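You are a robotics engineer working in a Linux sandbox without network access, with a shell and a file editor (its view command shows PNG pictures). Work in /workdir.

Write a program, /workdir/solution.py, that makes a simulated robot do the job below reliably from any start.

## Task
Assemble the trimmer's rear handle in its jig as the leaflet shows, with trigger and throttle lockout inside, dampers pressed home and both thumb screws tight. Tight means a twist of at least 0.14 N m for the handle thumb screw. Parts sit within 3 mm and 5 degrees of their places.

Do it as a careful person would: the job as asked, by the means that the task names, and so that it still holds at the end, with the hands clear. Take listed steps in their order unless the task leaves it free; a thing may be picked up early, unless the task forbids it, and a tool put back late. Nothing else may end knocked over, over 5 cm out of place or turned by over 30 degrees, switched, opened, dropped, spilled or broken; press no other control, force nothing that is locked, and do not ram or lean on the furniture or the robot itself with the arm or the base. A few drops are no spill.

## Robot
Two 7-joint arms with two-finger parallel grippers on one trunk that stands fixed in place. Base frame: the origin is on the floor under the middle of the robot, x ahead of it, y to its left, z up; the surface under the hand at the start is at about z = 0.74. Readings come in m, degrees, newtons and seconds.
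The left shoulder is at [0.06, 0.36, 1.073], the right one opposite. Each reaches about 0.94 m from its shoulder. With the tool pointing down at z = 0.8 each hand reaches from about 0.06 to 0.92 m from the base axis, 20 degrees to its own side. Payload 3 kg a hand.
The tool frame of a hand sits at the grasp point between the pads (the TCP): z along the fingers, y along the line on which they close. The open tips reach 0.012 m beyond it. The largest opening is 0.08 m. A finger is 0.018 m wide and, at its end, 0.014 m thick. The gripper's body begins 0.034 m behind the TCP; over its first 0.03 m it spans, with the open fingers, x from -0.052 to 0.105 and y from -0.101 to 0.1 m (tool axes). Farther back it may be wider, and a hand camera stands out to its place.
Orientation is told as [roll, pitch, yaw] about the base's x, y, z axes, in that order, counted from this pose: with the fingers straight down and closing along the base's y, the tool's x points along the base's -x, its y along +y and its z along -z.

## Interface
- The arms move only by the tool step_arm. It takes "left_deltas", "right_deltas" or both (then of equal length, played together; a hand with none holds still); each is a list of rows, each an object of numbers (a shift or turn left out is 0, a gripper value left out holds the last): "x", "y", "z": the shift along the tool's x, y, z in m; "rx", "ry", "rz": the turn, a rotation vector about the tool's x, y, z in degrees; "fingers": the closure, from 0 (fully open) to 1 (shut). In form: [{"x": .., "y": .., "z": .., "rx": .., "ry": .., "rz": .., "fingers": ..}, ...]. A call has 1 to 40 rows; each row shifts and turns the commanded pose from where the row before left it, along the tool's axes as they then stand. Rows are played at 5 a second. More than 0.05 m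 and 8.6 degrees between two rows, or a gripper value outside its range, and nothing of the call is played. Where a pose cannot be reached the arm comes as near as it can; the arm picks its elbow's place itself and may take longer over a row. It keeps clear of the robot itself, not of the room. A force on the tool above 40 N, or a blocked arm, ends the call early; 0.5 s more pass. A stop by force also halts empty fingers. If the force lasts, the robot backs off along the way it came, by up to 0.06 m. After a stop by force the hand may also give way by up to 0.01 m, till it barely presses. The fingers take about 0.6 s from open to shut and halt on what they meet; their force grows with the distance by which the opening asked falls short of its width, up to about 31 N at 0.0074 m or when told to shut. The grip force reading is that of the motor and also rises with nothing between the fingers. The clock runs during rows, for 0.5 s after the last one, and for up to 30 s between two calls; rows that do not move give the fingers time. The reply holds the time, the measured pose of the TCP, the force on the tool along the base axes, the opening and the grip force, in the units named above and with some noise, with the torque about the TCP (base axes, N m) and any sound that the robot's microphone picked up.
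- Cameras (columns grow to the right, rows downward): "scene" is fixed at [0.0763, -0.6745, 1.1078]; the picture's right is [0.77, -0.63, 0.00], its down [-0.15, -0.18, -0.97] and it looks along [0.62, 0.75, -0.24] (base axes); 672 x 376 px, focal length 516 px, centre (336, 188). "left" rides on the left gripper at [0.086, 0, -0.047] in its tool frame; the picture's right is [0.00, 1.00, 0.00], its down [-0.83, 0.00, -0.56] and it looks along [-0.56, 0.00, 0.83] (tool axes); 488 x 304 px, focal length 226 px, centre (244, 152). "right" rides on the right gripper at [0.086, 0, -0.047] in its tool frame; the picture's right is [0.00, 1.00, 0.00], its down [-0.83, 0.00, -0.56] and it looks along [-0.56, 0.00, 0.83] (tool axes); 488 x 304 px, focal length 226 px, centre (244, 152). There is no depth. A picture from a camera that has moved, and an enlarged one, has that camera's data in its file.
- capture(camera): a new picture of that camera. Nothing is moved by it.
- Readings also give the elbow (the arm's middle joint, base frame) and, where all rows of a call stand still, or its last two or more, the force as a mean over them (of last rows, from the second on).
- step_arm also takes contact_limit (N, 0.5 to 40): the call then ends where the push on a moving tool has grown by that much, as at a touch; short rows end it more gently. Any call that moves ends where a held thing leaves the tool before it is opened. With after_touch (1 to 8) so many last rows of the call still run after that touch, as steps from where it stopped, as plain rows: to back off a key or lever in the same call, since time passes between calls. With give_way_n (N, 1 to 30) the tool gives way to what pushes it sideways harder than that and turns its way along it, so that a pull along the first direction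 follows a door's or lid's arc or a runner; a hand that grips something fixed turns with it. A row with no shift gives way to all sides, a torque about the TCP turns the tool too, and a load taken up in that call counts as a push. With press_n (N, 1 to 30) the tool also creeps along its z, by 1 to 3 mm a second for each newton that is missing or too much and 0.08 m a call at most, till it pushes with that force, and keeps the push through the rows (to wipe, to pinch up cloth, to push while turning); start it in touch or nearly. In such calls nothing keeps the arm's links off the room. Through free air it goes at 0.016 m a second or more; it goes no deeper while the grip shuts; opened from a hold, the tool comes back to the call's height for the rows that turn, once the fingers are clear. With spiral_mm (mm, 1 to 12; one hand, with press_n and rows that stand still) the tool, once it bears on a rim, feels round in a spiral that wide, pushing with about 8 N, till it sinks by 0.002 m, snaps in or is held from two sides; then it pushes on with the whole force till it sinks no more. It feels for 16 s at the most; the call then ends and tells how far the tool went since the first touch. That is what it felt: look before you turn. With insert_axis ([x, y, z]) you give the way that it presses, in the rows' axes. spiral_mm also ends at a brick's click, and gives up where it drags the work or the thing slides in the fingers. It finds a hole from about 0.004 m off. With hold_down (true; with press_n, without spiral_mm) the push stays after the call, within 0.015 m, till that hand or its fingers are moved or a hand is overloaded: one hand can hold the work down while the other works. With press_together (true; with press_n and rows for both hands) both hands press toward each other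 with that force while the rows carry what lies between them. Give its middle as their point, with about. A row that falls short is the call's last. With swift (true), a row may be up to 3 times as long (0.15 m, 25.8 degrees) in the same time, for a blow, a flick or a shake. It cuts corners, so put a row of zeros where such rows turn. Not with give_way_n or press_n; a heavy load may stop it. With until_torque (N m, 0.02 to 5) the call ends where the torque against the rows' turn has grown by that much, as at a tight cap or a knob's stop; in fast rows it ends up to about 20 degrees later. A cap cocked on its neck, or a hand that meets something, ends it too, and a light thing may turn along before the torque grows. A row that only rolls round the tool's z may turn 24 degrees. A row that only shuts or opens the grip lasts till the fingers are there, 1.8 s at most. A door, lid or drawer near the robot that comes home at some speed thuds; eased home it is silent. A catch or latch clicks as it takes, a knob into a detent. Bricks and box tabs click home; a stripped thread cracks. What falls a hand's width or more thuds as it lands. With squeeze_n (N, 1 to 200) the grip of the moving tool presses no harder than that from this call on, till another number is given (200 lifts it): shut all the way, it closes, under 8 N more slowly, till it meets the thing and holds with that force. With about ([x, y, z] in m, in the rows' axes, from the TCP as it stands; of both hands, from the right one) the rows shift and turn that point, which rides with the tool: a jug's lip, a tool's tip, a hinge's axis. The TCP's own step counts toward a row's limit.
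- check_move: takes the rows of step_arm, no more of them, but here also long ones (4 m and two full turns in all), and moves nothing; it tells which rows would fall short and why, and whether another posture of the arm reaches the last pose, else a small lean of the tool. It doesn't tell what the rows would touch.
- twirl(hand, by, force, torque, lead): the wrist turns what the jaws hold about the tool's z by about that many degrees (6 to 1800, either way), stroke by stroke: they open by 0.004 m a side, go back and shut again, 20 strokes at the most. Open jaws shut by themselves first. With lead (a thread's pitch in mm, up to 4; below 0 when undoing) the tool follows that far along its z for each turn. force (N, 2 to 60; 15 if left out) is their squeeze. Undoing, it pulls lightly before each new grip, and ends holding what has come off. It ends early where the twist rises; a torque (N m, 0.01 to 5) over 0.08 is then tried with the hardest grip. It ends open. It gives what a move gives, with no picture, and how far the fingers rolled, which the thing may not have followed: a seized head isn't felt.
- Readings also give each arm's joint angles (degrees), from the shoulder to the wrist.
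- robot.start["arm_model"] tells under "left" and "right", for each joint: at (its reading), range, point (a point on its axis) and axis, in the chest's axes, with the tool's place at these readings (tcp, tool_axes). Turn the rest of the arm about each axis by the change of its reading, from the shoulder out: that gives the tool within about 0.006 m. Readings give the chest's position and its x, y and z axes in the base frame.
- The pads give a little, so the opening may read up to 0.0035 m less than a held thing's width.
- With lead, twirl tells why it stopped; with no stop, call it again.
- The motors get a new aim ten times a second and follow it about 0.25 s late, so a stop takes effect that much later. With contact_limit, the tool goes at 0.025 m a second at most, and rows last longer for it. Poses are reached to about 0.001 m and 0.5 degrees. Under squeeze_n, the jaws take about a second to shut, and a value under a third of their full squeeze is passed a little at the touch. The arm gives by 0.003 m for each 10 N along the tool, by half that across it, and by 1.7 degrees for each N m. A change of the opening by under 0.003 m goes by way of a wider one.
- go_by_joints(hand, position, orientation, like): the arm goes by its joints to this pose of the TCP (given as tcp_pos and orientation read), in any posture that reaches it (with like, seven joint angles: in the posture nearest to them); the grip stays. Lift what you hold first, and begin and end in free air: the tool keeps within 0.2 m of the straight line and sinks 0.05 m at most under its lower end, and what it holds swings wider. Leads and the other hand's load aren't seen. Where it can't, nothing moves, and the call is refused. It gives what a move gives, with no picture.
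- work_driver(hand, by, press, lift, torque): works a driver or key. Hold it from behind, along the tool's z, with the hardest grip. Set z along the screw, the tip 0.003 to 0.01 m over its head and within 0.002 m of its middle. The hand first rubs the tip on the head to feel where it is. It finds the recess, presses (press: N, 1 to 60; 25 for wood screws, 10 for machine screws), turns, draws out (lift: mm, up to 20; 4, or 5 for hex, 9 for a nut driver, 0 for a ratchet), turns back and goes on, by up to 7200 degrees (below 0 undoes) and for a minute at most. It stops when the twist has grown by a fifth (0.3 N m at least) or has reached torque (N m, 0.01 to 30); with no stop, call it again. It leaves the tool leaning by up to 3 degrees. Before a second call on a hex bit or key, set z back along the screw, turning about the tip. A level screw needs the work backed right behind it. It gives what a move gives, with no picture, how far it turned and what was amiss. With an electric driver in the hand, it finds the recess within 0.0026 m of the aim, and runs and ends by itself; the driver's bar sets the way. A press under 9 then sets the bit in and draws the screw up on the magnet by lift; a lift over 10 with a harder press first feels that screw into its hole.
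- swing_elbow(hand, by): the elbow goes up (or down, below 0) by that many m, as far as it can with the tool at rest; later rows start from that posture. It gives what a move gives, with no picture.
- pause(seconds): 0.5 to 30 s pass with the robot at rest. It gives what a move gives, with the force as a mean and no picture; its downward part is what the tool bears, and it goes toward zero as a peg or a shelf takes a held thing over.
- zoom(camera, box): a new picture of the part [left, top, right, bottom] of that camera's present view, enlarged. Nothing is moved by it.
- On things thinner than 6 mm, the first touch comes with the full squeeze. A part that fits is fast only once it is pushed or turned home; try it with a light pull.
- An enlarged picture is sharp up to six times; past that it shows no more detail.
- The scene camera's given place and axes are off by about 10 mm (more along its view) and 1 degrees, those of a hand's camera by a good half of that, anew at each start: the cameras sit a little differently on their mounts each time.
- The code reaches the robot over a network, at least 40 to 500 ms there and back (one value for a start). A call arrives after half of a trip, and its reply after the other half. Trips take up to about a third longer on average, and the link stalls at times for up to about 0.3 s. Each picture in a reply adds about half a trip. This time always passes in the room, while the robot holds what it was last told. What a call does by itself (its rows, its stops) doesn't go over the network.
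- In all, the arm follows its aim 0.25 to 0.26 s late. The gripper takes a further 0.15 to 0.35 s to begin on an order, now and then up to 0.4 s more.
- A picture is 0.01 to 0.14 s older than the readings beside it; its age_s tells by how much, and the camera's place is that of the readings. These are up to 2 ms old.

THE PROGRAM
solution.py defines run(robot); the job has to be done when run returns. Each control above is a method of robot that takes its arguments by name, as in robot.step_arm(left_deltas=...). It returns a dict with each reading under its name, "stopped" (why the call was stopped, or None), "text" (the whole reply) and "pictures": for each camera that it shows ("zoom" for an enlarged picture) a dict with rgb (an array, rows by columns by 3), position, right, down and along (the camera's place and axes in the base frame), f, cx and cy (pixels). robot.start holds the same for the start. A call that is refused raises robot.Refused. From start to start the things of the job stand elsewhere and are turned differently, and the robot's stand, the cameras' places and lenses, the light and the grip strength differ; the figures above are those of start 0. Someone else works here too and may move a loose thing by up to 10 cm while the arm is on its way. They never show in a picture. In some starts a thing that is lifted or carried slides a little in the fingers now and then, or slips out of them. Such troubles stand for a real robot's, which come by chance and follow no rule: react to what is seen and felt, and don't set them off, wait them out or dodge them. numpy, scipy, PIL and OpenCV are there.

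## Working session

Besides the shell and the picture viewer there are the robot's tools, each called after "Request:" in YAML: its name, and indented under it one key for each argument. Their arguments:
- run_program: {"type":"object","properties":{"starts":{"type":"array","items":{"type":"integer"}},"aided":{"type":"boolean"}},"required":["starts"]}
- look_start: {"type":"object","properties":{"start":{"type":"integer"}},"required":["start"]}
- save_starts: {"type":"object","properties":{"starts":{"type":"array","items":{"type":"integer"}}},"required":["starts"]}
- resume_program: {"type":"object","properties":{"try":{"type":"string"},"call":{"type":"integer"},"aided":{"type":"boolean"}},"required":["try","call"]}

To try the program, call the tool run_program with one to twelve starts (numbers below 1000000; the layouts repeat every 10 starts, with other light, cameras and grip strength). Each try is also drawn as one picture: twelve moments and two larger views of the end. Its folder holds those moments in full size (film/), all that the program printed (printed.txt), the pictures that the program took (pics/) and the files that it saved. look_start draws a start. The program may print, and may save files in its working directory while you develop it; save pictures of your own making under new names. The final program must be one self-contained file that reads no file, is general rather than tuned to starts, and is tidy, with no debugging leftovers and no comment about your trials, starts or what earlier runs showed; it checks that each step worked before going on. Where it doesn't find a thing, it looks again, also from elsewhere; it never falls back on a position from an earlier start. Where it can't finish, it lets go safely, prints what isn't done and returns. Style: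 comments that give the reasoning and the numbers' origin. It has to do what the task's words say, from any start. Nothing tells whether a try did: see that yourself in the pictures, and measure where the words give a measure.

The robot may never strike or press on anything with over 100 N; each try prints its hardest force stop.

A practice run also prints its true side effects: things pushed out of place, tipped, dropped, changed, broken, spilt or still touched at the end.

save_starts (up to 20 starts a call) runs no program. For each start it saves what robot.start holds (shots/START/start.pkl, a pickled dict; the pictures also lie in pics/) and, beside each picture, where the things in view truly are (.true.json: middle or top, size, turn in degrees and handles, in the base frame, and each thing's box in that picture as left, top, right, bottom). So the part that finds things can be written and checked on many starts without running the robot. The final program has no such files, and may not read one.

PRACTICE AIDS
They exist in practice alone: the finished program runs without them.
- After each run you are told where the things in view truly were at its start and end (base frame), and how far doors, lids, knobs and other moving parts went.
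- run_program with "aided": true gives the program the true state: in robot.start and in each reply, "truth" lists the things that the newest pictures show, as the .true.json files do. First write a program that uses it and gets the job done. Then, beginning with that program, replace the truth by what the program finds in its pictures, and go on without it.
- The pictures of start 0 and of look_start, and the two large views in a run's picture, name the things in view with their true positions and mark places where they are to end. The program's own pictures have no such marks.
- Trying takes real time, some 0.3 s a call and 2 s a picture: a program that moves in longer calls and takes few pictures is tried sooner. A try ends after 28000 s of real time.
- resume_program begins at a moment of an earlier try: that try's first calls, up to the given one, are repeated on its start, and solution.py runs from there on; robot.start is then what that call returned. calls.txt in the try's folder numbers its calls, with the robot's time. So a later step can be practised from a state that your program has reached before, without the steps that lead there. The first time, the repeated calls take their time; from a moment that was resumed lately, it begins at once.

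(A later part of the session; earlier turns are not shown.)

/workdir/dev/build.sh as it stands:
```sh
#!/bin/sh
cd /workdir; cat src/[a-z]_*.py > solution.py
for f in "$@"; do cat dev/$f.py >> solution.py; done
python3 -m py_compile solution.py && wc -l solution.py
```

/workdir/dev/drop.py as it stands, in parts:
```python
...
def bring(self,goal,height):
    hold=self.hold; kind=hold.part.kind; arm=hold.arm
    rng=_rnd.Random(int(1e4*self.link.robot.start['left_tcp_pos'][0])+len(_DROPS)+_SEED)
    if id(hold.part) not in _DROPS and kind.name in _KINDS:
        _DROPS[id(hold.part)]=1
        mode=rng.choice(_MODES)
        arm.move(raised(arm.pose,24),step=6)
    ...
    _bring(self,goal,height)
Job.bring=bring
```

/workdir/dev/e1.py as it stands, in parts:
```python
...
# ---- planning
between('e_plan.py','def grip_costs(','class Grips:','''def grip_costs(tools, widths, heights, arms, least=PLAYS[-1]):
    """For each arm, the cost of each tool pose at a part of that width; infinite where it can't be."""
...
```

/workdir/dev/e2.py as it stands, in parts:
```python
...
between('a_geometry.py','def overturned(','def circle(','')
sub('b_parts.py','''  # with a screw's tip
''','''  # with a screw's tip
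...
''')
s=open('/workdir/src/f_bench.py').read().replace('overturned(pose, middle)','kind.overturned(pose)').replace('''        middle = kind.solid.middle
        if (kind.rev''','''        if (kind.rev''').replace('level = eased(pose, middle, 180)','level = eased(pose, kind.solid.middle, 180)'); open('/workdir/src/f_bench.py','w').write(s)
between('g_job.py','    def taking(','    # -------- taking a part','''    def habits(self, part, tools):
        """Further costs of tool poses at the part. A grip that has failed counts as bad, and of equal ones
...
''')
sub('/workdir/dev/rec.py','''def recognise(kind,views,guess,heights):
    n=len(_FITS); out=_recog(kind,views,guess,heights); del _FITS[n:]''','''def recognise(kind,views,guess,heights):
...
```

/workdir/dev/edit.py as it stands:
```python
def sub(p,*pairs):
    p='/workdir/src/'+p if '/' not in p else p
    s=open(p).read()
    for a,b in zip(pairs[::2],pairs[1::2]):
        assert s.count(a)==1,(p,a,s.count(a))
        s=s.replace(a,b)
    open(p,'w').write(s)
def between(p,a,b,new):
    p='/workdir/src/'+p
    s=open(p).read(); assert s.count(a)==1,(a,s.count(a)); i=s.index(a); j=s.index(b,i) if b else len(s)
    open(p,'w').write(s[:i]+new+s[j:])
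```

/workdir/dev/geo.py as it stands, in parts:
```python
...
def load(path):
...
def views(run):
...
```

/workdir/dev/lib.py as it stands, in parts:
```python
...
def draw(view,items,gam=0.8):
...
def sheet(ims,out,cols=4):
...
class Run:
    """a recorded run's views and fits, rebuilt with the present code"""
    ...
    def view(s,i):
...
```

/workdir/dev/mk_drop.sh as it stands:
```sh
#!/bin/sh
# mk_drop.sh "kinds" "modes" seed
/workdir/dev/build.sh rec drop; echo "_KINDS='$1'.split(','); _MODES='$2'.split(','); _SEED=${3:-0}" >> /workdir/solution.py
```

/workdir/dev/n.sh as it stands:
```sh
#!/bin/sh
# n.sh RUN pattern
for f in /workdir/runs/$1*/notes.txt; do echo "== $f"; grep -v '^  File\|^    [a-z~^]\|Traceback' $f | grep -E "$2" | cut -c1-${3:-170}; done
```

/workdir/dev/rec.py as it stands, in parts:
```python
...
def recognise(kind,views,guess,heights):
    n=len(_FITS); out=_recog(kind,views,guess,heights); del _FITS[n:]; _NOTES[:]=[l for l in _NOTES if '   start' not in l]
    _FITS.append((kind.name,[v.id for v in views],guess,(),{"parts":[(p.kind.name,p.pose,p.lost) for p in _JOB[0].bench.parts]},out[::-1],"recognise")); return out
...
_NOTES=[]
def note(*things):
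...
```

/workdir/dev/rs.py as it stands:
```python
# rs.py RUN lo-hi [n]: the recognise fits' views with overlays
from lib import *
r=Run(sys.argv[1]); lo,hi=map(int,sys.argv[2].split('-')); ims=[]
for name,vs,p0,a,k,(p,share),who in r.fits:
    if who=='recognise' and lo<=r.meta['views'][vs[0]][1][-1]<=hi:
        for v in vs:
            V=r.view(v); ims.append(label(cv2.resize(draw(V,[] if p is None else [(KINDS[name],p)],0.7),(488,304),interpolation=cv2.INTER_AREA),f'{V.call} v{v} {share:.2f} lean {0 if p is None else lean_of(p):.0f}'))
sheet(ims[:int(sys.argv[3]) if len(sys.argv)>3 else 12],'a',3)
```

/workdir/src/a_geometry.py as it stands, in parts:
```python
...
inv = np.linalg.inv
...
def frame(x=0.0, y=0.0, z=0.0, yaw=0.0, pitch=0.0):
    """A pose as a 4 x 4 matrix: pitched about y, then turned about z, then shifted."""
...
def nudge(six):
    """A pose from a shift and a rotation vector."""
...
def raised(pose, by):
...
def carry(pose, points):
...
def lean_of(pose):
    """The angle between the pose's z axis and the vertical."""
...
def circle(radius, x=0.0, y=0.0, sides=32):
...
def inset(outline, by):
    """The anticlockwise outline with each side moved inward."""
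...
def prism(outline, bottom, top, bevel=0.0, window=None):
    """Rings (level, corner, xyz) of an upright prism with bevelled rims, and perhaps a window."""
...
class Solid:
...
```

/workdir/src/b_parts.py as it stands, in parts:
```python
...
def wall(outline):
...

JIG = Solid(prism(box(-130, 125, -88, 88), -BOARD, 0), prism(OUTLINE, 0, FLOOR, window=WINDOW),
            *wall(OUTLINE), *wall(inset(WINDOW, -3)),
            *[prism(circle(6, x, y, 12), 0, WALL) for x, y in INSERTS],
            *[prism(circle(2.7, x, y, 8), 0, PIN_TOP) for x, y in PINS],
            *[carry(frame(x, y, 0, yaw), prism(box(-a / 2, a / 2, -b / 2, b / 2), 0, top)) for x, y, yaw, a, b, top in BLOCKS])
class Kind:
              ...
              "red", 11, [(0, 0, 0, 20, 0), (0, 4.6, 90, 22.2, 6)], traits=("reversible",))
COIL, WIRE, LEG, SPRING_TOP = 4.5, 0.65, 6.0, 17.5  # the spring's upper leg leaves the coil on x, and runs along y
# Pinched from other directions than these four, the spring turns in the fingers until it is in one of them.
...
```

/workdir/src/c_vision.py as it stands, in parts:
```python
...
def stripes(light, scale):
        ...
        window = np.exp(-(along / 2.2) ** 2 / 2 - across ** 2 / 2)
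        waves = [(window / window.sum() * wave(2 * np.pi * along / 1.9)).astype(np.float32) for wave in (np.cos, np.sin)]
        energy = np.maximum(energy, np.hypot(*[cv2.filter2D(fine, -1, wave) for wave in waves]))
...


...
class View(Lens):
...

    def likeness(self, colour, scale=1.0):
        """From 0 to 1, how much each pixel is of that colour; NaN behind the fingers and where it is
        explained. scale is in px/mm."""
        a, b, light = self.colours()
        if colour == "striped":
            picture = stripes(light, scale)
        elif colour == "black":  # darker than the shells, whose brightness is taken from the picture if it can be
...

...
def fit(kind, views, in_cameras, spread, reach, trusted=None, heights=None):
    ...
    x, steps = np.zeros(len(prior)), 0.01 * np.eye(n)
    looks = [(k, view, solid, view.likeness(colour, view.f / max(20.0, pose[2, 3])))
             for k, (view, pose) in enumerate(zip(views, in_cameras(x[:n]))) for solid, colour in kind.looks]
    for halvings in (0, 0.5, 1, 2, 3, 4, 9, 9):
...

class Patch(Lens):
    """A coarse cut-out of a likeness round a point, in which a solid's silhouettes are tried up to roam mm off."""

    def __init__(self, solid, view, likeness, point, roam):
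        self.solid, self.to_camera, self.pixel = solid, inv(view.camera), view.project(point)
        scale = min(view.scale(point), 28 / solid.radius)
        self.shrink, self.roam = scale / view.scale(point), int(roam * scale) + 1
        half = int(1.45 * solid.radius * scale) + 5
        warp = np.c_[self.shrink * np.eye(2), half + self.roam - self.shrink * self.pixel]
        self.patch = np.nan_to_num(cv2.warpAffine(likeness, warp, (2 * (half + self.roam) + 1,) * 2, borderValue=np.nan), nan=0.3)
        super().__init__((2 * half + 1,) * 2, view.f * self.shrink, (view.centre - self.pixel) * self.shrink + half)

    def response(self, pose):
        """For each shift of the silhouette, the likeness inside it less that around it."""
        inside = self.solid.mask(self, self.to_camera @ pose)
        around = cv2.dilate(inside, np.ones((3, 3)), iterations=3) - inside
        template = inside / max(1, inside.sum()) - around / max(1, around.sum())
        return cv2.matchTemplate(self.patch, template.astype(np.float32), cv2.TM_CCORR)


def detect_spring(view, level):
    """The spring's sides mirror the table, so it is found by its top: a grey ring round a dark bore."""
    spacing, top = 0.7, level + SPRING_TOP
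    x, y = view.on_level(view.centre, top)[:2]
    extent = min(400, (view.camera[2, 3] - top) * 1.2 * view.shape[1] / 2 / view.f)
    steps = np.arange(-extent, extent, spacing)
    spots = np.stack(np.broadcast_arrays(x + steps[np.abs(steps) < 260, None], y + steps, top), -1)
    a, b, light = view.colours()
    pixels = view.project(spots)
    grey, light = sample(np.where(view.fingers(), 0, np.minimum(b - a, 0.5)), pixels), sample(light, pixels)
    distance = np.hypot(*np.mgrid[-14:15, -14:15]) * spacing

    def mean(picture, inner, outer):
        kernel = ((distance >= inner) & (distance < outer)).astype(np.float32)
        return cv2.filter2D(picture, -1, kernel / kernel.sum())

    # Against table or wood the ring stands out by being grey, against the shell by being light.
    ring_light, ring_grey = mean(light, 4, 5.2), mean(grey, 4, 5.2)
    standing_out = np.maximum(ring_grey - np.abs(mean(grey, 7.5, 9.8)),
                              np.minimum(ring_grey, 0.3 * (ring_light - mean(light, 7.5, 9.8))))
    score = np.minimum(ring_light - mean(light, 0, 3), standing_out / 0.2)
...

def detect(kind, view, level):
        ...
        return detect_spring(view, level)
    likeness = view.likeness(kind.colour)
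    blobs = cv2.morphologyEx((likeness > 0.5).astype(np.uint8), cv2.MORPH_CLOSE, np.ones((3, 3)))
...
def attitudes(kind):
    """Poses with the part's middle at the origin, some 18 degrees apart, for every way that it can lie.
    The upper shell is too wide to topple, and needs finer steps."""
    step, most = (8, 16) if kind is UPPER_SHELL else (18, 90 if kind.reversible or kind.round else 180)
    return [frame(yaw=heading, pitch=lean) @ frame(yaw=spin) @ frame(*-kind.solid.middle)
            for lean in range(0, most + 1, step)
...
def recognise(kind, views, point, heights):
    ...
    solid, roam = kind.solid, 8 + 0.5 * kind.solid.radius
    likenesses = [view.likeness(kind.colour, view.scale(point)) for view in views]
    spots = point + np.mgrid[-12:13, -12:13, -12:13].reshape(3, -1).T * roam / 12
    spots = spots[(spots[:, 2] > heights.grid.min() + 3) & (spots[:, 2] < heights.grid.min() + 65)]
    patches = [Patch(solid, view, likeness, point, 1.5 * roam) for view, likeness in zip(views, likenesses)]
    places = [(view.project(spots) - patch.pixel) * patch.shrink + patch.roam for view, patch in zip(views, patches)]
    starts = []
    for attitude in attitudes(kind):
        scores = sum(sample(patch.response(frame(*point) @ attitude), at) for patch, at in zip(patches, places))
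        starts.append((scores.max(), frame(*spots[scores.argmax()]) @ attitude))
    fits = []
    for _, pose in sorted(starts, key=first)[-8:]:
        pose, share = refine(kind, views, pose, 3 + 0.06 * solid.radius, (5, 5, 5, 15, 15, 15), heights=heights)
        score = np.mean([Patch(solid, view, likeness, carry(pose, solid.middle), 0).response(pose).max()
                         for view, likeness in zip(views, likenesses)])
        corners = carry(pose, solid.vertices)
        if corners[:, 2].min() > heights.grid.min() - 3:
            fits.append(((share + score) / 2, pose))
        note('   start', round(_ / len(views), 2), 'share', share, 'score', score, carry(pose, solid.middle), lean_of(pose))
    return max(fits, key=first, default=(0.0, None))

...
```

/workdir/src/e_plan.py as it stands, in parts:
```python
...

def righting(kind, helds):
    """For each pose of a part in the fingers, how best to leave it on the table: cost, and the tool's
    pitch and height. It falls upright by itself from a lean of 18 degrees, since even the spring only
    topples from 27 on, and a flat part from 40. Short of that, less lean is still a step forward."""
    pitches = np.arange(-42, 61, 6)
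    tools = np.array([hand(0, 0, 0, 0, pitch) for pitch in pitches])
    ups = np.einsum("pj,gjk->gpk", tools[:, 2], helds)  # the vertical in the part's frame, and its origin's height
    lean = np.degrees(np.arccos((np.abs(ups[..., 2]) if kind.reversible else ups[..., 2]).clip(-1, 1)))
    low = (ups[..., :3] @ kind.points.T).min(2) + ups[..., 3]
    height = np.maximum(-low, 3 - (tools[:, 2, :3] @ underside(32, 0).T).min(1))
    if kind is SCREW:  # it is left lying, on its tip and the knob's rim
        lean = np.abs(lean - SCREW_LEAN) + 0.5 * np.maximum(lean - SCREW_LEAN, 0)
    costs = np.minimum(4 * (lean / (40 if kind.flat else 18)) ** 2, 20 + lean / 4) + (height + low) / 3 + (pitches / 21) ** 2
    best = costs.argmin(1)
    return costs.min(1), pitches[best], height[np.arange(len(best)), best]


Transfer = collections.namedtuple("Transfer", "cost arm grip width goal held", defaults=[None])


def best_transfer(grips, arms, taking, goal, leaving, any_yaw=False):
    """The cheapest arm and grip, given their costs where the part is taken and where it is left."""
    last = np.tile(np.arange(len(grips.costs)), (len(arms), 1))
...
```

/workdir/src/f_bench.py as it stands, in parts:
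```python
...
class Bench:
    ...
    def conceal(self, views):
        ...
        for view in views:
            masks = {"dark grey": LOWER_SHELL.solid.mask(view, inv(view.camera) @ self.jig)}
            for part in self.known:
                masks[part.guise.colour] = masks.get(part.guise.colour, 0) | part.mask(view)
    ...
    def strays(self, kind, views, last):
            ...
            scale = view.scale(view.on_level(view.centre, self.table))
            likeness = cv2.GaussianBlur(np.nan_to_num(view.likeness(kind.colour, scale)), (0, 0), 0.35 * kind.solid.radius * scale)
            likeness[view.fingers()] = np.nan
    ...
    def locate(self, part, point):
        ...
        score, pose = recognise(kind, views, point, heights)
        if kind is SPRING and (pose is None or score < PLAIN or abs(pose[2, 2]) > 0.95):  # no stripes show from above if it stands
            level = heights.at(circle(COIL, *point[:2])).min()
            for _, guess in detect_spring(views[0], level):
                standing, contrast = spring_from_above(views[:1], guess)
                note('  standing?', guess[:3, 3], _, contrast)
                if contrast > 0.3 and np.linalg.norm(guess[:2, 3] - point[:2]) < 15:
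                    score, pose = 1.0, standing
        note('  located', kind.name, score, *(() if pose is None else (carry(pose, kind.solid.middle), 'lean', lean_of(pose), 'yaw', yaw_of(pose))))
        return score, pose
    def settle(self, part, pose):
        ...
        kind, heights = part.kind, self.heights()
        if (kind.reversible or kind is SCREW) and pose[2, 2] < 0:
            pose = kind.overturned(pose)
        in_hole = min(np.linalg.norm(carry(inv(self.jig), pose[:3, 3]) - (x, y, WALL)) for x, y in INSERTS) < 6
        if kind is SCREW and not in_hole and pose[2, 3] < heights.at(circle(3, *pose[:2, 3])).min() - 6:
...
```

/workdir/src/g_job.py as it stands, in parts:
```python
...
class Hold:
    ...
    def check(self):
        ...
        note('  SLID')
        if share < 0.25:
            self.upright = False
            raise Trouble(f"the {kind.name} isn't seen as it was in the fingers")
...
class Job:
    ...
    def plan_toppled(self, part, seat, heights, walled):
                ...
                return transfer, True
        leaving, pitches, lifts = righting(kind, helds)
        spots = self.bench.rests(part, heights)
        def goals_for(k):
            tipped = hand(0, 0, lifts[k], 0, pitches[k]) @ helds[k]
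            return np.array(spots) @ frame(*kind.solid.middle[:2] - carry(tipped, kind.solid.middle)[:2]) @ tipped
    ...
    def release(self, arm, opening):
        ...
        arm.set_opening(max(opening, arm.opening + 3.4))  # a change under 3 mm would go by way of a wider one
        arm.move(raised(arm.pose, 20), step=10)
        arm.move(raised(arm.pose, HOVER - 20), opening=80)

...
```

```bash
cd /workdir/dev; ./n.sh 019_start1 "DROPPED|TROUBLE|located|settled|stray|^... plan|standing|return spring" 130 | grep -v "plan.*direct" | cut -c1-125 | head -70; ./py rs.py 019_start1 380-440 9
```

```text
== /workdir/runs/019_start1/notes.txt
 70 return spring [(0.96, 641, -150, 0), (0.66, 680, -593, 0), (0.61, 980, -179, 0), (0.59, 803, -142, 0)]
 84 DROPPED damper way
 85 TROUBLE the part has slipped out of the fingers
 95   stray [627.5 -127.5 749.19] 0.71
101   located damper 0.92 [627.04 -126.84 750.36] lean 0.60 yaw 118.53
101   settled damper True [627.04 -126.84 749.69] 0.00 0.67
138 DROPPED damper way
139 TROUBLE the part has slipped out of the fingers
149   stray [725 -72.5 757.19] 0.78
155   located damper 0.83 [724.7 -72.29 767.14] lean 3.31 yaw 24.25
155   settled damper True [724.7 -72.29 765.69] 0.00 1.45
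179 plan cable guide right via [595. -37.] lean 0 cost 14.71 pitch 30.00 30.00 yaw -0.00 grip [3.19 0 17.14] 12.00
181 plan cable guide right via [595. -37.] lean 0 cost 13.86 pitch 30.00 30.00 yaw -0.00 grip [3.19 0 17.14] 12.00
191 DROPPED cable guide way
192 TROUBLE the part has slipped out of the fingers
202   stray [737.5 -92.5 761.19] 0.70
202   stray [750 -70 765.19] 0.37
202   stray [735 92.5 765.19] 0.34
202   stray [740 65 791.19] 0.28
208   located cable guide 0.54 [741.31 -89.4 769.56] lean 39.98 yaw 81.16
214   located cable guide 0.58 [741.03 -89.23 770.02] lean 40.07 yaw 81.55
214   settled cable guide False [741.03 -89.23 770.02] 40.07 4.83
214 plan cable guide right via [593. -36.] lean 16 cost 17.01 pitch -12.00 -36.00 yaw 0.35 grip [-11.04 -0.13 17.61] 12
238   stray [750 -70 761.19] 0.45
238   stray [597.5 -40 758.19] 0.35
244   located cable guide 0.87 [597.47 -38.69 749.99] lean 0.66 yaw -29.26
244   settled cable guide True [597.47 -38.69 749.19] 0.00 0.80
277 DROPPED stop switch way
278 TROUBLE the part has slipped out of the fingers
288   stray [767.5 -187.5 745.19] 0.75
294   located stop switch 0.90 [766.8 -186.83 750.15] lean 1.02 yaw -2.80
294   settled stop switch True [766.8 -186.83 749.19] 0.00 0.96
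336 DROPPED return spring way
337 TROUBLE the part has slipped out of the fingers
371 return spring [(0.63, 539, -41, 0), (0.49, 961, -91, 0), (0.47, 464, -90, 0)]
371   stray [740 35 761.19] 0.31
371   stray [747.5 -107.5 761.19] 0.27
371   stray [740 15 791.19] 0.18
371   stray [690 -7.5 757.19] 0.14
379   standing? [713.52 76.05 752.2] 0.53 0.09
379   standing? [740.82 27.05 752.2] 0.53 0.16
379   standing? [740.82 75.35 752.2] 0.46 0.06
379   standing? [746.42 75.35 752.2] 0.47 0.06
379   located return spring 0.20 [742.28 33.31 756.13] lean 80.90 yaw 127.63
387   standing? [725.25 -83.53 752.2] 0.51 0.18
387   standing? [725.95 -94.03 752.2] 0.53 0.08
387   standing? [739.25 -98.93 752.2] 0.50 0.21
387   standing? [740.65 -64.63 752.2] 0.50 0.09
387   standing? [757.45 -99.63 752.2] 0.50 0.24
387   standing? [757.45 -66.73 752.2] 0.47 0.08
387   standing? [758.85 -108.03 752.2] 0.47 0.18
387   standing? [772.85 -83.53 752.2] 0.60 0.21
387   standing? [773.55 -94.73 752.2] 0.48 0.09
387   standing? [777.75 -72.33 752.2] 0.45 0.06
387   located return spring 0.05 [747.5 -107.5 755.8] lean 0.00 yaw -0.00
396   standing? [705.23 44.93 752.2] 0.45 0.10
396   standing? [711.53 -36.27 752.2] 0.54 0.07
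396   standing? [711.53 -22.27 752.2] 0.48 0.07
396   standing? [712.23 -27.87 752.2] 0.48 0.07
396   standing? [712.93 32.33 752.2] 0.45 0.05
396   standing? [712.93 50.53 752.2] 0.46 0.08
396   standing? [712.93 64.53 752.2] 0.53 0.12
396   standing? [724.83 -20.17 752.2] 0.48 0.09
396   standing? [740.93 26.73 752.2] 0.49 0.18
396   standing? [767.53 68.03 752.2] 0.50 0.05
396   located return spring 0.04 [749.63 28.85 776.83] lean 17.50 yaw 176.95
403   standing? [711.37 -46.96 752.2] 0.53 0.06
403   standing? [712.77 -19.66 752.2] 0.55 0.07
403   standing? [712.77 30.74 752.2] 0.52 0.06
```

View /workdir/pics/a.png

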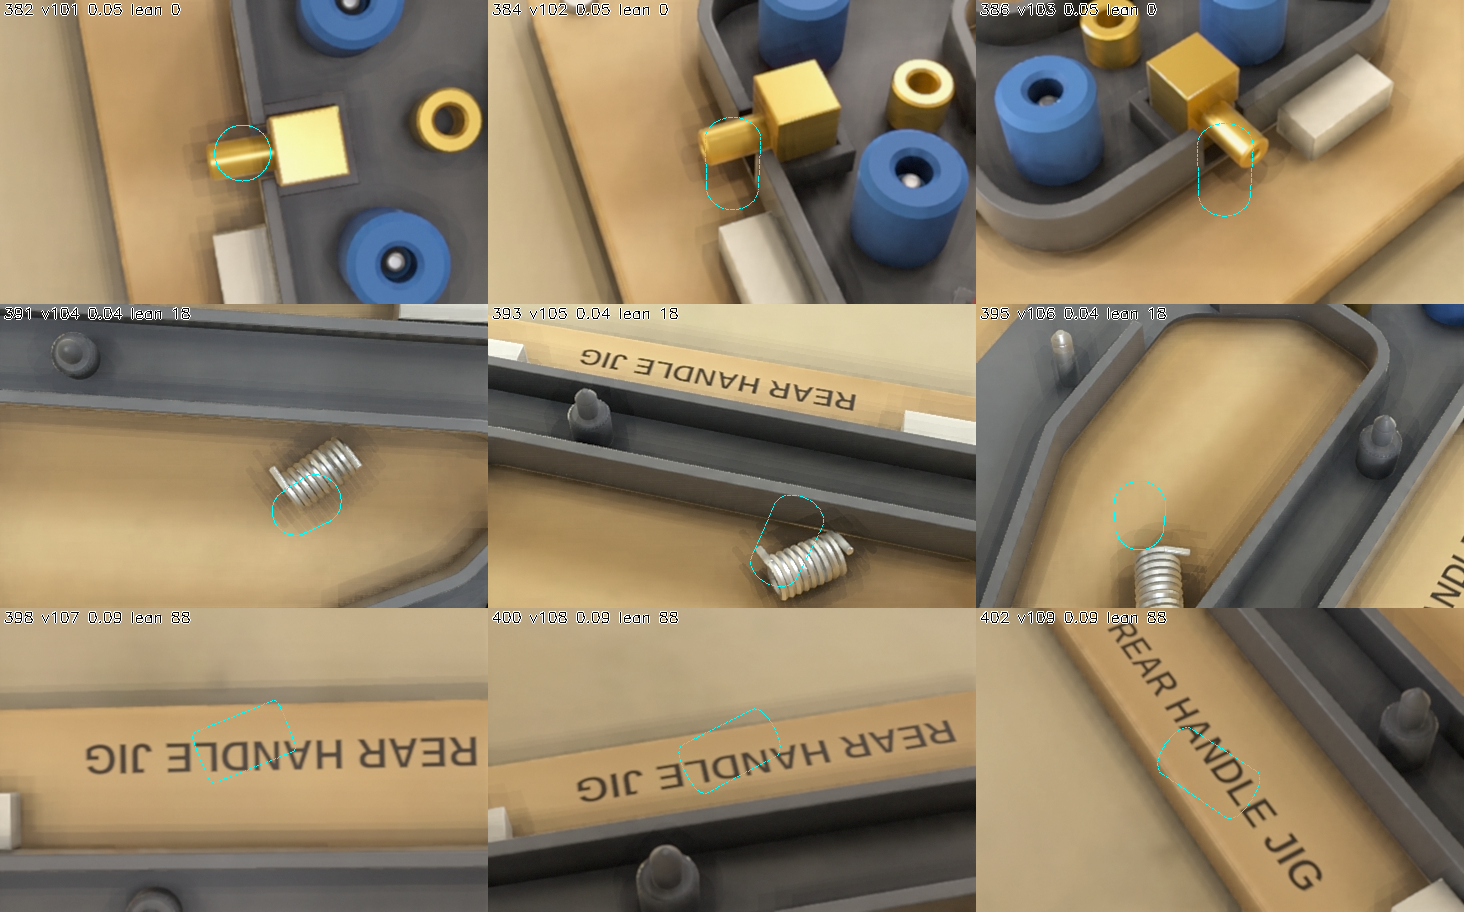

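```bash
cd /workdir/dev; cat > t33.py <<'EOF'
exec(open("lib.py").read())
r=Run('019_start1'); ims=[]
for f in r.fits:
    if f[6]=='recognise' and f[0]=='return spring':
        for v in f[1]:
            V=r.view(v); L=V.likeness('striped',V.scale(f[2]))
            print(V.call,V.shape,round(V.scale(f[2]),1))
            ims.append(np.vstack([cv2.resize(draw(V,[] ,0.7),(420,262),interpolation=cv2.INTER_AREA),cv2.resize(np.dstack([(np.nan_to_num(L)*255).astype(np.uint8)]*3)[::-1,::-1],(420,262))]))
        break
sheet(ims,'a',3)
EOF
./py t33.py
```

```text
374 (304, 488) 5.0
376 (304, 488) 5.0
378 (304, 488) 5.0
```

View /workdir/pics/a.png

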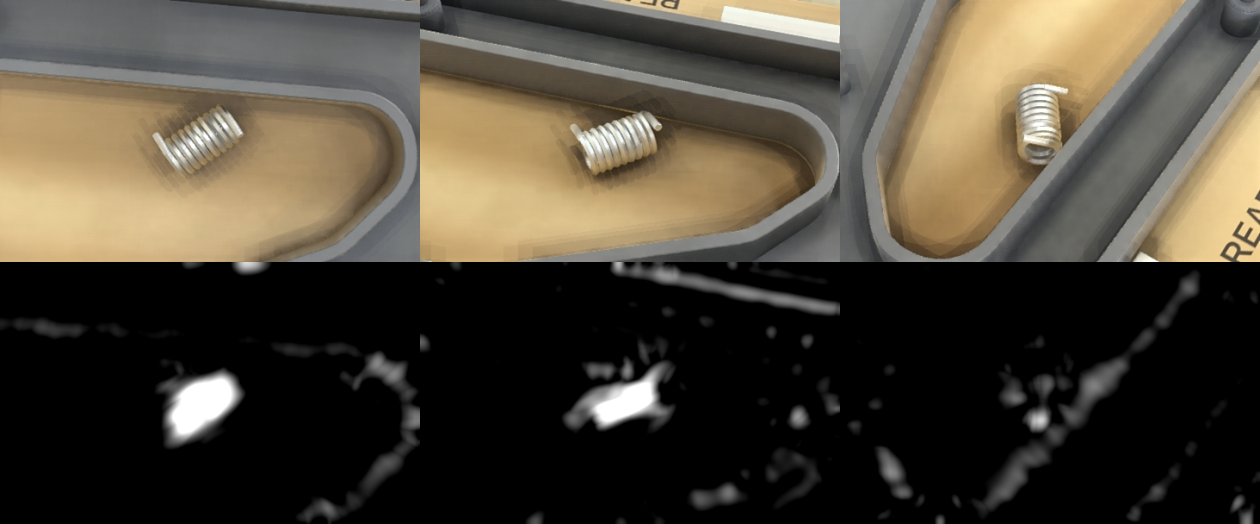

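```bash
cd /workdir/dev; cat > e4.py <<'EOF'
from edit import *
between('c_vision.py','class Patch(Lens):','def detect_spring','''class Patch(Lens):
    """A cut-out of a likeness round a point, shrunk to so many px over the solid's radius, in which the
    solid's silhouettes are tried up to roam mm off."""

    def __init__(self, solid, view, likeness, point, roam, size=28):
        self.solid, self.view, self.to_camera, self.pixel = solid, view, inv(view.camera), view.project(point)
        scale = min(view.scale(point), size / solid.radius)
        self.shrink, self.roam = scale / view.scale(point), int(roam * scale) + 1
        half = int(1.45 * solid.radius * scale) + 5
        warp = np.c_[self.shrink * np.eye(2), half + self.roam - self.shrink * self.pixel]
        self.patch = np.nan_to_num(cv2.warpAffine(likeness, warp, (2 * (half + self.roam) + 1,) * 2, borderValue=np.nan), nan=0.3)
        super().__init__((2 * half + 1,) * 2, view.f * self.shrink, (view.centre - self.pixel) * self.shrink + half)

    def places(self, spots):
        """Where in a response the solid has its middle at these spots."""
        return (self.view.project(spots) - self.pixel) * self.shrink + self.roam

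    def correlate(self, template):
        return cv2.matchTemplate(self.patch, template.astype(np.float32), cv2.TM_CCORR)

    def response(self, pose):
        """For each shift of the silhouette, the likeness inside it less that around it."""
        inside = self.solid.mask(self, self.to_camera @ pose)
        around = cv2.dilate(inside, np.ones((3, 3)), iterations=3) - inside
        return self.correlate(inside / max(1, inside.sum()) - around / max(1, around.sum()))


class CoilPatch(Patch):
    """The spring has no outline to speak of, so its turns are matched: a wave that winds round the coil."""
    TURN, ALONG = np.mgrid[0:2 * np.pi:0.04, 0.4:17.8:0.15].reshape(2, -1)
    OUTWARD = np.c_[np.cos(TURN), np.sin(TURN), 0 * TURN]
    SURFACE = (COIL + WIRE / 2) * OUTWARD + np.outer(ALONG, (0, 0, 1))
    WAVE = np.exp(1j * (2 * np.pi * ALONG / PITCH - TURN))

    def __init__(self, view, point, roam):
        light, scale = view.colours()[2], view.scale(point)
        fine = (light - cv2.GaussianBlur(light, (0, 0), 0.6 * scale)) * ~view.fingers()
        fine /= np.sqrt(cv2.GaussianBlur(fine ** 2, (0, 0), scale) + 0.02 ** 2)
        super().__init__(SPRING.solid, view, fine, point, roam, 50)

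    def response(self, pose):
        """For each shift, the wave's strength in the picture."""
        pose = self.to_camera @ pose
        points = carry(pose, self.SURFACE)
        facing = np.maximum(-(points * (self.OUTWARD @ pose[:3, :3].T)).sum(1) / np.linalg.norm(points, axis=1), 0) ** 2
        cells = np.ravel_multi_index(self.pixels(points).round().astype(int).T[::-1], self.shape, mode="clip")
        templates = [np.bincount(cells, wave * facing, np.prod(self.shape)).reshape(self.shape) for wave in (self.WAVE.real, self.WAVE.imag)]
        return np.hypot(*map(self.correlate, templates)) / (facing.sum() + 500)


''')
sub('c_vision.py','''    The upper shell is too wide to topple, and needs finer steps."""
    step, most = (8, 16) if kind is UPPER_SHELL else (18, 90 if kind.reversible or kind.round else 180)
''','''    The upper shell is too wide to topple; it and the spring's turns need finer steps."""
    step, most = {UPPER_SHELL: (8, 16), SPRING: (6, 90)}.get(kind, (18, 90 if kind.reversible or kind.round else 180))
''','''    likenesses = [view.likeness(kind.colour, view.scale(point)) for view in views]
''','','''    patches = [Patch(solid, view, likeness, point, 1.5 * roam) for view, likeness in zip(views, likenesses)]
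    places = [(view.project(spots) - patch.pixel) * patch.shrink + patch.roam for view, patch in zip(views, patches)]
''','''    patches = [CoilPatch(view, point, 1.5 * roam) if kind is SPRING
               else Patch(solid, view, view.likeness(kind.colour), point, 1.5 * roam) for view in views]
    places = [patch.places(spots) for patch in patches]
''','''        starts.append((scores.max(), frame(*spots[scores.argmax()]) @ attitude))
''','''        starts.append((scores.max() / len(views), frame(*spots[scores.argmax()]) @ attitude))
    if kind is SPRING:
        return max(starts, key=first)
''','''        score = np.mean([Patch(solid, view, likeness, carry(pose, solid.middle), 0).response(pose).max()
                         for view, likeness in zip(views, likenesses)])
''','''        score = np.mean([Patch(solid, view, view.likeness(kind.colour), carry(pose, solid.middle), 0).response(pose).max()
                         for view in views])
''','''        note('   start', round(_ / len(views), 2), 'share', share, 'score', score, carry(pose, solid.middle), lean_of(pose))
''','',
'''    def likeness(self, colour, scale=1.0):
        """From 0 to 1, how much each pixel is of that colour; NaN behind the fingers and where it is
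        explained. scale is in px/mm."""''','''    def likeness(self, colour):
        """From 0 to 1, how much each pixel is of that colour; NaN behind the fingers and where it is explained."""''',
'picture = stripes(light, scale)','picture = stripes(light, self.scale(self.on_level(self.centre, TABLE + 15)))',
'''view.likeness(colour, view.f / max(20.0, pose[2, 3])))
             for k, (view, pose) in enumerate(zip(views, in_cameras(x[:n]))) for solid, colour in kind.looks]''','''view.likeness(colour)) for k, view in enumerate(views) for solid, colour in kind.looks]''')
sub('f_bench.py','view.likeness(kind.colour, scale)','view.likeness(kind.colour)')
sub('b_parts.py','COIL, WIRE, LEG, SPRING_TOP = 4.5, 0.65, 6.0, 17.5','COIL, WIRE, PITCH, LEG, SPRING_TOP = 4.5, 0.65, 2.0, 6.0, 17.5')
sub('/workdir/dev/rec.py',"; _NOTES[:]=[l for l in _NOTES if '   start' not in l]","")
EOF
./py e4.py; cat > t34.py <<'EOF'
exec(open("lib.py").read())
r=Run('019_start1'); b=r.job.bench; b.others=r.meta['others']
F=[f for f in r.fits if f[6]=='recognise' and f[0]=='return spring']
f=F[0]; views=[r.view(v) for v in f[1]]
for hd in (1,-1):
  for P in (1.8,1.9,2.0,2.1,2.2):
    CoilPatch.WAVE=np.exp(1j*(2*np.pi*CoilPatch.ALONG/P-hd*CoilPatch.TURN))
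    t=time.time(); s,p=recognise(SPRING,views,f[2],b.heights()); print(hd,P,round(s,3),carry(p,SPRING.solid.middle).round(1),round(lean_of(p)),p[:3,2].round(2),round(time.time()-t,1))
EOF
./py t34.py
```

```text
1 1.8 0.315 [743.2  32.8 756.9] 90 [-0.59  0.81  0.  ] 21.1
1 1.9 0.229 [743.2  32.8 755.8] 84 [ 0.58 -0.8   0.1 ] 21.3
1 2.0 0.191 [741.1  36.1 752.6] 72 [ 0.52 -0.8   0.31] 20.8
1 2.1 0.161 [742.2  32.8 756.9] 78 [ 0.72 -0.66  0.21] 18.1
1 2.2 0.159 [744.3  30.7 759. ] 78 [-0.52  0.83  0.21] 17.0
-1 1.8 0.286 [743.2  32.8 758. ] 90 [ 0.74 -0.67  0.  ] 17.7
-1 1.9 0.22 [746.5  28.5 755.8] 84 [-0.67  0.74  0.1 ] 18.0
-1 2.0 0.172 [743.2  32.8 754.7] 66 [ 0.64 -0.66  0.41] 19.0
-1 2.1 0.167 [745.4  29.6 754.7] 78 [-0.68  0.7   0.21] 16.9
-1 2.2 0.172 [743.2  31.8 758. ] 78 [-0.6   0.77  0.21] 17.2
```

```bash
cd /workdir/dev; cat > t34.py <<'EOF'
exec(open("lib.py").read())
r=Run('019_start1'); b=r.job.bench; b.others=r.meta['others']
F=[f for f in r.fits if f[6]=='recognise' and f[0]=='return spring']
f=F[0]; views=[r.view(v) for v in f[1]]
pt=np.array([743.2,32.8,757]); ps=[CoilPatch(v,pt,1.5) for v in views]
for hd in (1,-1):
  for P in (1.6,1.65,1.7,1.75,1.8,1.85):
    CoilPatch.WAVE=np.exp(1j*(2*np.pi*CoilPatch.ALONG/P-hd*CoilPatch.TURN))
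    best=max(([round(float(p.response(frame(*pt,y,90)@frame(*-SPRING.solid.middle)).max()),2) for p in ps]+[y] for y in range(116,146,2)),key=lambda l:sum(l[:3]))
    print(hd,P,best)
EOF
./py t34.py
```

```text
1 1.6 [0.1, 0.06, 0.12, 120]
1 1.65 [0.1, 0.13, 0.12, 118]
1 1.7 [0.23, 0.14, 0.21, 128]
1 1.75 [0.36, 0.23, 0.29, 128]
1 1.8 [0.42, 0.33, 0.31, 128]
1 1.85 [0.39, 0.37, 0.28, 128]
-1 1.6 [0.08, 0.06, 0.12, 124]
-1 1.65 [0.1, 0.12, 0.13, 122]
-1 1.7 [0.2, 0.15, 0.21, 128]
-1 1.75 [0.33, 0.23, 0.29, 130]
-1 1.8 [0.41, 0.3, 0.32, 132]
-1 1.85 [0.38, 0.36, 0.29, 132]
```

```bash
cd /workdir/dev; sed -i 's/4.5, 0.65, 2.0, 6.0, 17.5/4.5, 0.65, 1.82, 6.0, 17.5/' ../src/b_parts.py; sed -i 's/np.mgrid\[0:2 \* np.pi:0.04, 0.4:17.8:0.15\]/np.mgrid[0:2 * np.pi:0.05, 0.4:17.8:0.2]/; s/2 \* np.pi \* along \/ 1.9)/2 * np.pi * along \/ 1.8)/' ../src/c_vision.py; cat > t34.py <<'EOF'
exec(open("lib.py").read())
r=Run('019_start1'); b=r.job.bench; b.others=r.meta['others']
F=[f for f in r.fits if f[6]=='recognise' and f[0]=='return spring']
f=F[0]; views=[r.view(v) for v in f[1]]
pt=np.array([743.2,32.8,757]); ps=[CoilPatch(v,pt,1.5) for v in views]
S=CoilPatch.SURFACE
for R in (4.2,4.5,4.8,5.1):
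    CoilPatch.SURFACE=R*CoilPatch.OUTWARD+np.outer(CoilPatch.ALONG,(0,0,1))
    print(R,max(([round(float(p.response(frame(*pt,y,90)@frame(*-SPRING.solid.middle)).max()),2) for p in ps]+[y] for y in range(116,146,2)),key=lambda l:sum(l[:3])))
CoilPatch.SURFACE=S
for f in F[:7]:
    t=time.time(); s,p=recognise(SPRING,[r.view(v) for v in f[1]],f[2],b.heights()); print(f[2].round(),round(s,3),carry(p,SPRING.solid.middle).round(1),round(lean_of(p)),p[:3,2].round(2),round(time.time()-t,1))
r=Run('019_start0'); b=r.job.bench; b.others=r.meta['others']
f=[f for f in r.fits if f[6]=='recognise' and f[0]=='return spring'][0]
s,p=recognise(SPRING,[r.view(v) for v in f[1]],f[2],b.heights()); print('upright',round(s,3),carry(p,SPRING.solid.middle).round(1),round(lean_of(p)))
EOF
./py t34.py
```

```text
4.2 [0.4, 0.35, 0.29, 130]
4.5 [0.4, 0.35, 0.28, 128]
4.8 [0.39, 0.33, 0.28, 128]
5.1 [0.38, 0.33, 0.27, 128]
[740.  35. 761.] 0.282 [743.2  32.8 756.9] 90 [ 0.59 -0.81  0.  ] 19.0
[ 748. -108.  761.] 0.093 [ 759.4 -110.7  759. ] 90 [ 0.99 -0.1   0.  ] 17.8
[740.  15. 791.] 0.12 [746.5  27.9 778.2] 60 [ 0.49 -0.71  0.5 ] 17.6
[690.  -8. 757.] 0.137 [688.9  -8.6 752.9] 84 [0.1  0.99 0.1 ] 18.5
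[722. -76. 755.] 0.086 [715.2 -78.3 768.1] 90 [-0.74  0.67  0.  ] 18.6
[982.  70. 779.] 0.105 [983.6  80.8 773.8] 42 [0.67 0.   0.74] 18.2
[950. 260. 745.] 0.105 [950.  258.9 753.8] 90 [-0.31  0.95  0.  ] 16.3
upright 0.082 [ 767.  -152.7  749.4] 0
```

```bash
cd /workdir/dev; cat > e5.py <<'EOF'
from edit import *
sub('c_vision.py','SURFACE = (COIL + WIRE / 2) * OUTWARD','SURFACE = COIL * OUTWARD',
'''"""For each shift, the wave's strength in the picture."""''','''"""For each shift, the wave's strength in the picture, scaled to match a silhouette's response."""''',
'return np.hypot(*map(self.correlate, templates)) / (facing.sum() + 500)','return 2.5 * np.hypot(*map(self.correlate, templates)) / (facing.sum() + 300)')
between('e_plan.py','def righting(','Transfer = ','''def righting(kind, helds):
    """For each pose of a part in the fingers, how best to leave it on the table: the cost, and the tool's
    pose over the origin. It falls upright by itself from a lean of 18 degrees, since even the spring
    only topples from 27 on, and a flat part from 45. Short of that, less lean is still a step forward.
    A flat part that stands on its edge can only be held by its faces, so for it the hand also rolls."""
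    tools = np.array([nudge((0, 0, 0, roll, 0, 0)) @ hand(0, 0, 0, 0, pitch) for pitch in range(-42, 61, 6)
                      for roll in ((0, -48, -42, 42, 48) if kind.flat and abs(pitch) < 13 else (0,))])
    ups = np.einsum("tj,gjk->gtk", tools[:, 2], helds)  # the vertical in the part's frame, and its origin's height
    lean = np.degrees(np.arccos(ups[..., 2].clip(-1, 1)))
    low = (ups[..., :3] @ kind.points.T).min(2) + ups[..., 3]
    height = np.maximum(-low, 3 - (tools[:, 2, :3] @ underside(32, 0).T).min(1))
    costs = (height + low) / 3 + (np.degrees(np.arccos(-tools[:, 2, 2].clip(-1, 1))) / 21) ** 2
    if kind.reversible:  # rather the same way up as it seems to have been
        lean, costs = np.minimum(lean, 180 - lean), costs + 4 * (lean > 90)
    if kind is SCREW:  # it is left lying
        lean = np.abs(lean - SCREW_LEAN)
    costs += np.minimum(4 * (lean / (45 if kind.flat else 18)) ** 2, 20 + lean / 4)
    best = costs.argmin(1)
    return costs.min(1), [raised(tools[t], height[g, t]) for g, t in enumerate(best)]


''')
sub('g_job.py','leaving, pitches, lifts = righting(kind, helds)','leaving, tools = righting(kind, helds)','tipped = hand(0, 0, lifts[k], 0, pitches[k]) @ helds[k]','tipped = tools[k] @ helds[k]',
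'''        arm.move(raised(arm.pose, 20), step=10)
''','''        across = arm.pose[:3, 1]
        arm.move(frame(*20 * ((0, 0, 1) - across[2] * across)) @ arm.pose, step=10)  # along the pads, if they slant
''',
'''        if share < 0.25:
''','''        if share < 0.25 or kind is SPRING:
''')
sub('f_bench.py','''            for _, guess in detect_spring(views[0], level):
                standing, contrast = spring_from_above(views[:1], guess)
                note('  standing?', guess[:3, 3], _, contrast)
                if contrast > 0.3 and np.linalg.norm(guess[:2, 3] - point[:2]) < 15:
                    score, pose = 1.0, standing
''','''            for _, guess in detect_spring(views[0], level):
                standing, contrast = spring_from_above(views[:1], guess)
                if contrast > 0.3 and np.linalg.norm(guess[:2, 3] - point[:2]) < 15:
                    score, pose = 1.0, standing
''','(pose is None or score < PLAIN or abs(pose[2, 2]) > 0.95):  # no stripes show from above if it stands','(score < PLAIN or lean_of(pose) < 15):  # if it stands, its turns hardly show',
'''            masks = {"dark grey": LOWER_SHELL.solid.mask(view, inv(view.camera) @ self.jig)}
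''','''            jig = inv(view.camera) @ self.jig
            masks = {"dark grey": LOWER_SHELL.solid.mask(view, jig), "yellow": NUTS.mask(view, jig)}
''',
'''        if (kind.reversible or kind is SCREW) and pose[2, 2] < 0:
            pose = kind.overturned(pose)
''','''        if kind.reversible or kind is SCREW:
            # The way up can't be seen. Most likely it has toppled once, about a line that has stayed as it was.
            pose = max(pose, kind.overturned(pose), key=lambda one: 3 * one[2, 2] + (
                one[:3, 2] @ part.pose[:3, 2] if kind.round else np.trace(one[:3, :3].T @ part.pose[:3, :3])))
''')
sub('b_parts.py','''JIG = Solid(''','''NUTS = Solid(*[prism(circle(6, x, y, 12), FLOOR, WALL) for x, y in INSERTS])
JIG = Solid(''','''            *wall(OUTLINE), *wall(inset(WINDOW, -3)),
            *[prism(circle(6, x, y, 12), 0, WALL) for x, y in INSERTS],
''','''            *wall(OUTLINE), *wall(inset(WINDOW, -3)), *NUTS.bodies,
''')
EOF
./py e5.py; ./mk_drop.sh "damper,cable guide,stop switch,return spring,trigger,throttle lockout,upper shell,thumb screw" "way"; sed -n '418,424p' ../runs/019_start0/calls.txt | cut -c1-150
```

```text
1989 solution.py
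418 625.1 s step_arm
419 625.2 s zoom
420 627.0 s step_arm
421 630.1 s step_arm
422 632.0 s step_arm
423 636.6 s step_arm
424 640.0 s step_arm
```

```bash
cd /workdir/dev; cat > e3.py <<'EOF'
from edit import *
sub('/workdir/dev/drop.py',"+len(_DROPS)+_SEED","+sum(_DROPS.values())+100*_SEED","""    if id(hold.part) not in _DROPS and kind.name in _KINDS:
        _DROPS[id(hold.part)]=1
""","""    if _DROPS.get(id(hold.part),0)<_TIMES and kind.name in _KINDS and hold.upright:
        _DROPS[id(hold.part)]=_DROPS.get(id(hold.part),0)+1
""","Job.bring=bring","""Job.bring=bring
_open=Job.open_steps
def open_steps(self): return [k for k in _open(self) if _TIMES==1 or STEPS[k][0].name in _KINDS or STEPS[k][0].name+'-' in _KINDS]
Job.open_steps=open_steps; TRIES=30""")
EOF
./py e3.py; sed -i 's/_SEED=${3:-0}/_SEED=${3:-0}; _TIMES=${4:-1}/' mk_drop.sh; ./mk_drop.sh "trigger,throttle lockout" "way" 0 7; cat > d.sh <<'EOF'
#!/bin/sh
# d.sh RUN : one line for each drop
for f in /workdir/runs/$1*/notes.txt; do echo "== $f"; grep -E "DROPPED|TROUBLE|located|settled|^ *[0-9]+ plan.*(via|screw)|Error" $f | grep -v "slipped out" | sed -E 's/\.[0-9]+//g; s/ yaw.*//; s/(located|settled|plan|DROPPED) (throttle |return |stop |cable |thumb |upper )?/\1 /' | awk '/DROPPED/{printf "\n%s %s:", $1, $3; next} /located/{printf " L"; next} /settled/{printf " %s%s", $4=="True"?"up":"lean"$8, "("$5","$6","$7")"; next} /plan/{printf " >%s/c%s", $(NF-5), $(NF-3); next} {printf " !%s", $0}' | tr -d '[]' | cut -c1-${2:-260}; echo; done
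EOF
chmod +x d.sh
```

```text
1992 solution.py
```

Request:
run_program:
  starts: [0]
  aided: true

```text
start 0: the program ran to its end; ended at 2607 s after 1047 calls; force stops 0; side effects: none; picture: runs/020_start0/film.png
truly, at the start (base frame, m): upper handle shell middle [0.823, 0.277, 0.747], turned 61.0 degrees; throttle trigger middle [0.604, 0.191, 0.749], turned 40.0 degrees; throttle lockout lever middle [0.582, 0.339, 0.749], turned 49.0 degrees; return spring middle [0.758, -0.198, 0.749], turned 31.0 degrees; stop switch middle [0.83, -0.155, 0.749], turned -46.0 degrees; throttle cable guide middle [0.629, -0.225, 0.749], turned -140.0 degrees; vibration damper middle [0.671, -0.248, 0.749], turned 23.0 degrees; vibration damper middle [0.722, -0.23, 0.749], turned 90.0 degrees; handle thumb screw middle [0.899, -0.304, 0.757], turned -135.0 degrees; handle thumb screw middle [0.893, -0.139, 0.757], turned 56.0 degrees; line eyelet middle [0.665, -0.41, 0.75], turned -90.0 degrees; screw block middle [0.85, -0.25, 0.753], turned -90.0 degrees; line eyelet middle [0.665, -0.485, 0.75], turned -84.0 degrees; line head housing middle [0.795, -0.48, 0.761], turned -80.0 degrees; lower handle shell middle [0.769, 0.001, 0.763], turned -90.0 degrees; feed spring middle [0.67, -0.59, 0.747], turned -90.0 degrees
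truly, at the end (base frame, m): upper handle shell middle [0.823, 0.277, 0.747], turned 61.0 degrees; throttle trigger middle [0.621, -0.038, 0.755], turned 90.0 degrees; throttle lockout lever middle [0.582, 0.339, 0.749], turned 49.0 degrees; return spring middle [0.758, -0.198, 0.749], turned 31.0 degrees; stop switch middle [0.83, -0.155, 0.749], turned -46.0 degrees; throttle cable guide middle [0.629, -0.225, 0.749], turned -140.0 degrees; vibration damper middle [0.671, -0.248, 0.749], turned 23.0 degrees; vibration damper middle [0.722, -0.23, 0.749], turned 90.0 degrees; handle thumb screw middle [0.899, -0.304, 0.757], turned -135.0 degrees; handle thumb screw middle [0.893, -0.139, 0.757], turned 56.0 degrees; feed spring middle [0.67, -0.59, 0.747], turned -90.0 degrees; line eyelet middle [0.665, -0.485, 0.75], turned -84.0 degrees; line eyelet middle [0.665, -0.41, 0.75], turned -90.0 degrees; cracked pulley middle [0.795, 0.695, 0.756], turned -90.0 degrees; line head housing middle [0.795, -0.48, 0.761], turned -80.0 degrees; scrap tray middle [0.81, 0.86, 0.754], turned -90.0 degrees
Trying again: the part has slipped out of the fingers.
Trying again: the part has slipped out of the fingers.
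Stopped: 30 tries have failed. Not done: trigger, throttle lockout.
calls 1047 cpu 1023.5
```

```bash
cd /workdir/dev; ./d.sh 020
```

```text
== /workdir/runs/020_start0/notes.txt

81 trigger: L lean1(712,80,776) >1/c1 L up(621,40,749)
142 trigger: L lean92(772,-32,768) >90/c19 L lean89(626,-13,755) >48/c21 L lean90(648,-0,755) >90/c18 L lean88(619,-0,755) >48/c21 L lean89(624,-2,755) >90/c17 L lean89(621,0,755) >48/c21 L lean179(622,-47,750) >91/c34 L lean90(619,-41,755) >48/c21 L lean88(60
```

```bash
cd /workdir/dev; ./n.sh 020 "^(18|19|20|21|22)[0-9] .*(plan|shut|lower|located)" 170; ./py truth.py 020 trigger 186-222 | cut -c1-100; ./py - <<'EOF'
import pickle,glob,numpy as np
start,log=pickle.load(open(glob.glob('/workdir/runs/020_start0/log.pkl')[0],'rb'))
for i in range(196,212):
    n,k,r=log[i]
    if n=='step_arm':
        s='left' if 'left_deltas' in k else 'right'
        print(i+1,s,np.round(1000*np.array(r[s+'_tcp_pos'])),r[s+'_orientation'],r[s+'_opening'],r[s+'_ft_force'],r['heard'] if 'heard' in r else '',(r['stopped'] or '')[:50])
EOF
```

```text
== /workdir/runs/020_start0/notes.txt
190   located trigger 0.93 [626.79 -13.24 755.54] lean 89.24 yaw -119.96
190 plan trigger right via [611.   1.] lean 48 cost 21.74 pitch 30.00 -6.00 yaw -105.14 grip [-26.32 -40.11 9.56] 19.00
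193     lower [-0.12 -1.15 0.11] [0.6, 0.0, 0.0] None None
197   shut 18.50 31.40 [0.0, 0.2, -0.6]
202     lower [0.21 0.1 0.37] [-0.7, -0.3, -0.5] None None
222   located trigger 0.87 [648.03 -0.89 755.45] lean 90.86 yaw 40.66
222 plan trigger right via [643.  -2.] lean 90 cost 18.53 pitch -0.00 0.00 yaw -104.90 grip [-11.81 -13.59 9.42] 19.00
226     lower [-0.23 0.15 0.33] [0.3, -0.1, 0.7] None None
228   shut 18.50 30.80 [-0.3, 0.8, -0.3]
186 zoom  [(627, -13, 755, -30.0, 90)]
196 step_arm 440.1 [(627, -13, 755, -32.0, 89)]
199 step_arm 442.8 [(628, -13, 779, -32.0, 89)]
200 step_arm 450.7 [(619, -9, 803, 31.0, 48)]
201 step_arm 451.7 [(621, -9, 793, 31.0, 47)]
202 step_arm 454.7 [(620, -9, 771, 31.0, 47)]
203 step_arm 456.1 [(648, -1, 755, 131.0, 90)]
197 right [605.  -0. 763.] [-0.3, 30.1, 149.7] 0.0185 [0.0, 0.2, -0.6]  
199 right [606.  -0. 788.] [-0.3, 30.1, 149.6] 0.0185 [0.1, -0.4, -0.9]  
200 right [625. -30. 820.] [41.8, -4.3, -33.8] 0.0185 [-1.1, 0.3, -0.3]  
201 right [626. -30. 809.] [42.2, -4.4, -33.8] 0.0185 [0.3, 0.6, 0.3]  
202 right [626. -30. 788.] [42.2, -4.4, -34.3] 0.0185 [-0.7, -0.3, -0.5]  
203 right [626. -30. 788.] [42.2, -4.4, -34.3] 0.0226 [0.4, 0.6, -0.2]  
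204 right [621. -38. 799.] [42.2, -4.4, -34.3] 0.0226 [0.9, -0.2, 0.3]  
205 right [620. -38. 839.] [42.0, -4.4, -34.5] 0.0799 [-0.3, -0.1, -0.5]  
206 right [584. -34. 908.] [-0.2, 34.4, -147.9] 0.0799 [0.1, -0.7, 0.4]  
211 right [621. -15. 914.] [0.2, 16.4, 101.9] 0.0799 [0.3, 0.5, -0.3]  
```

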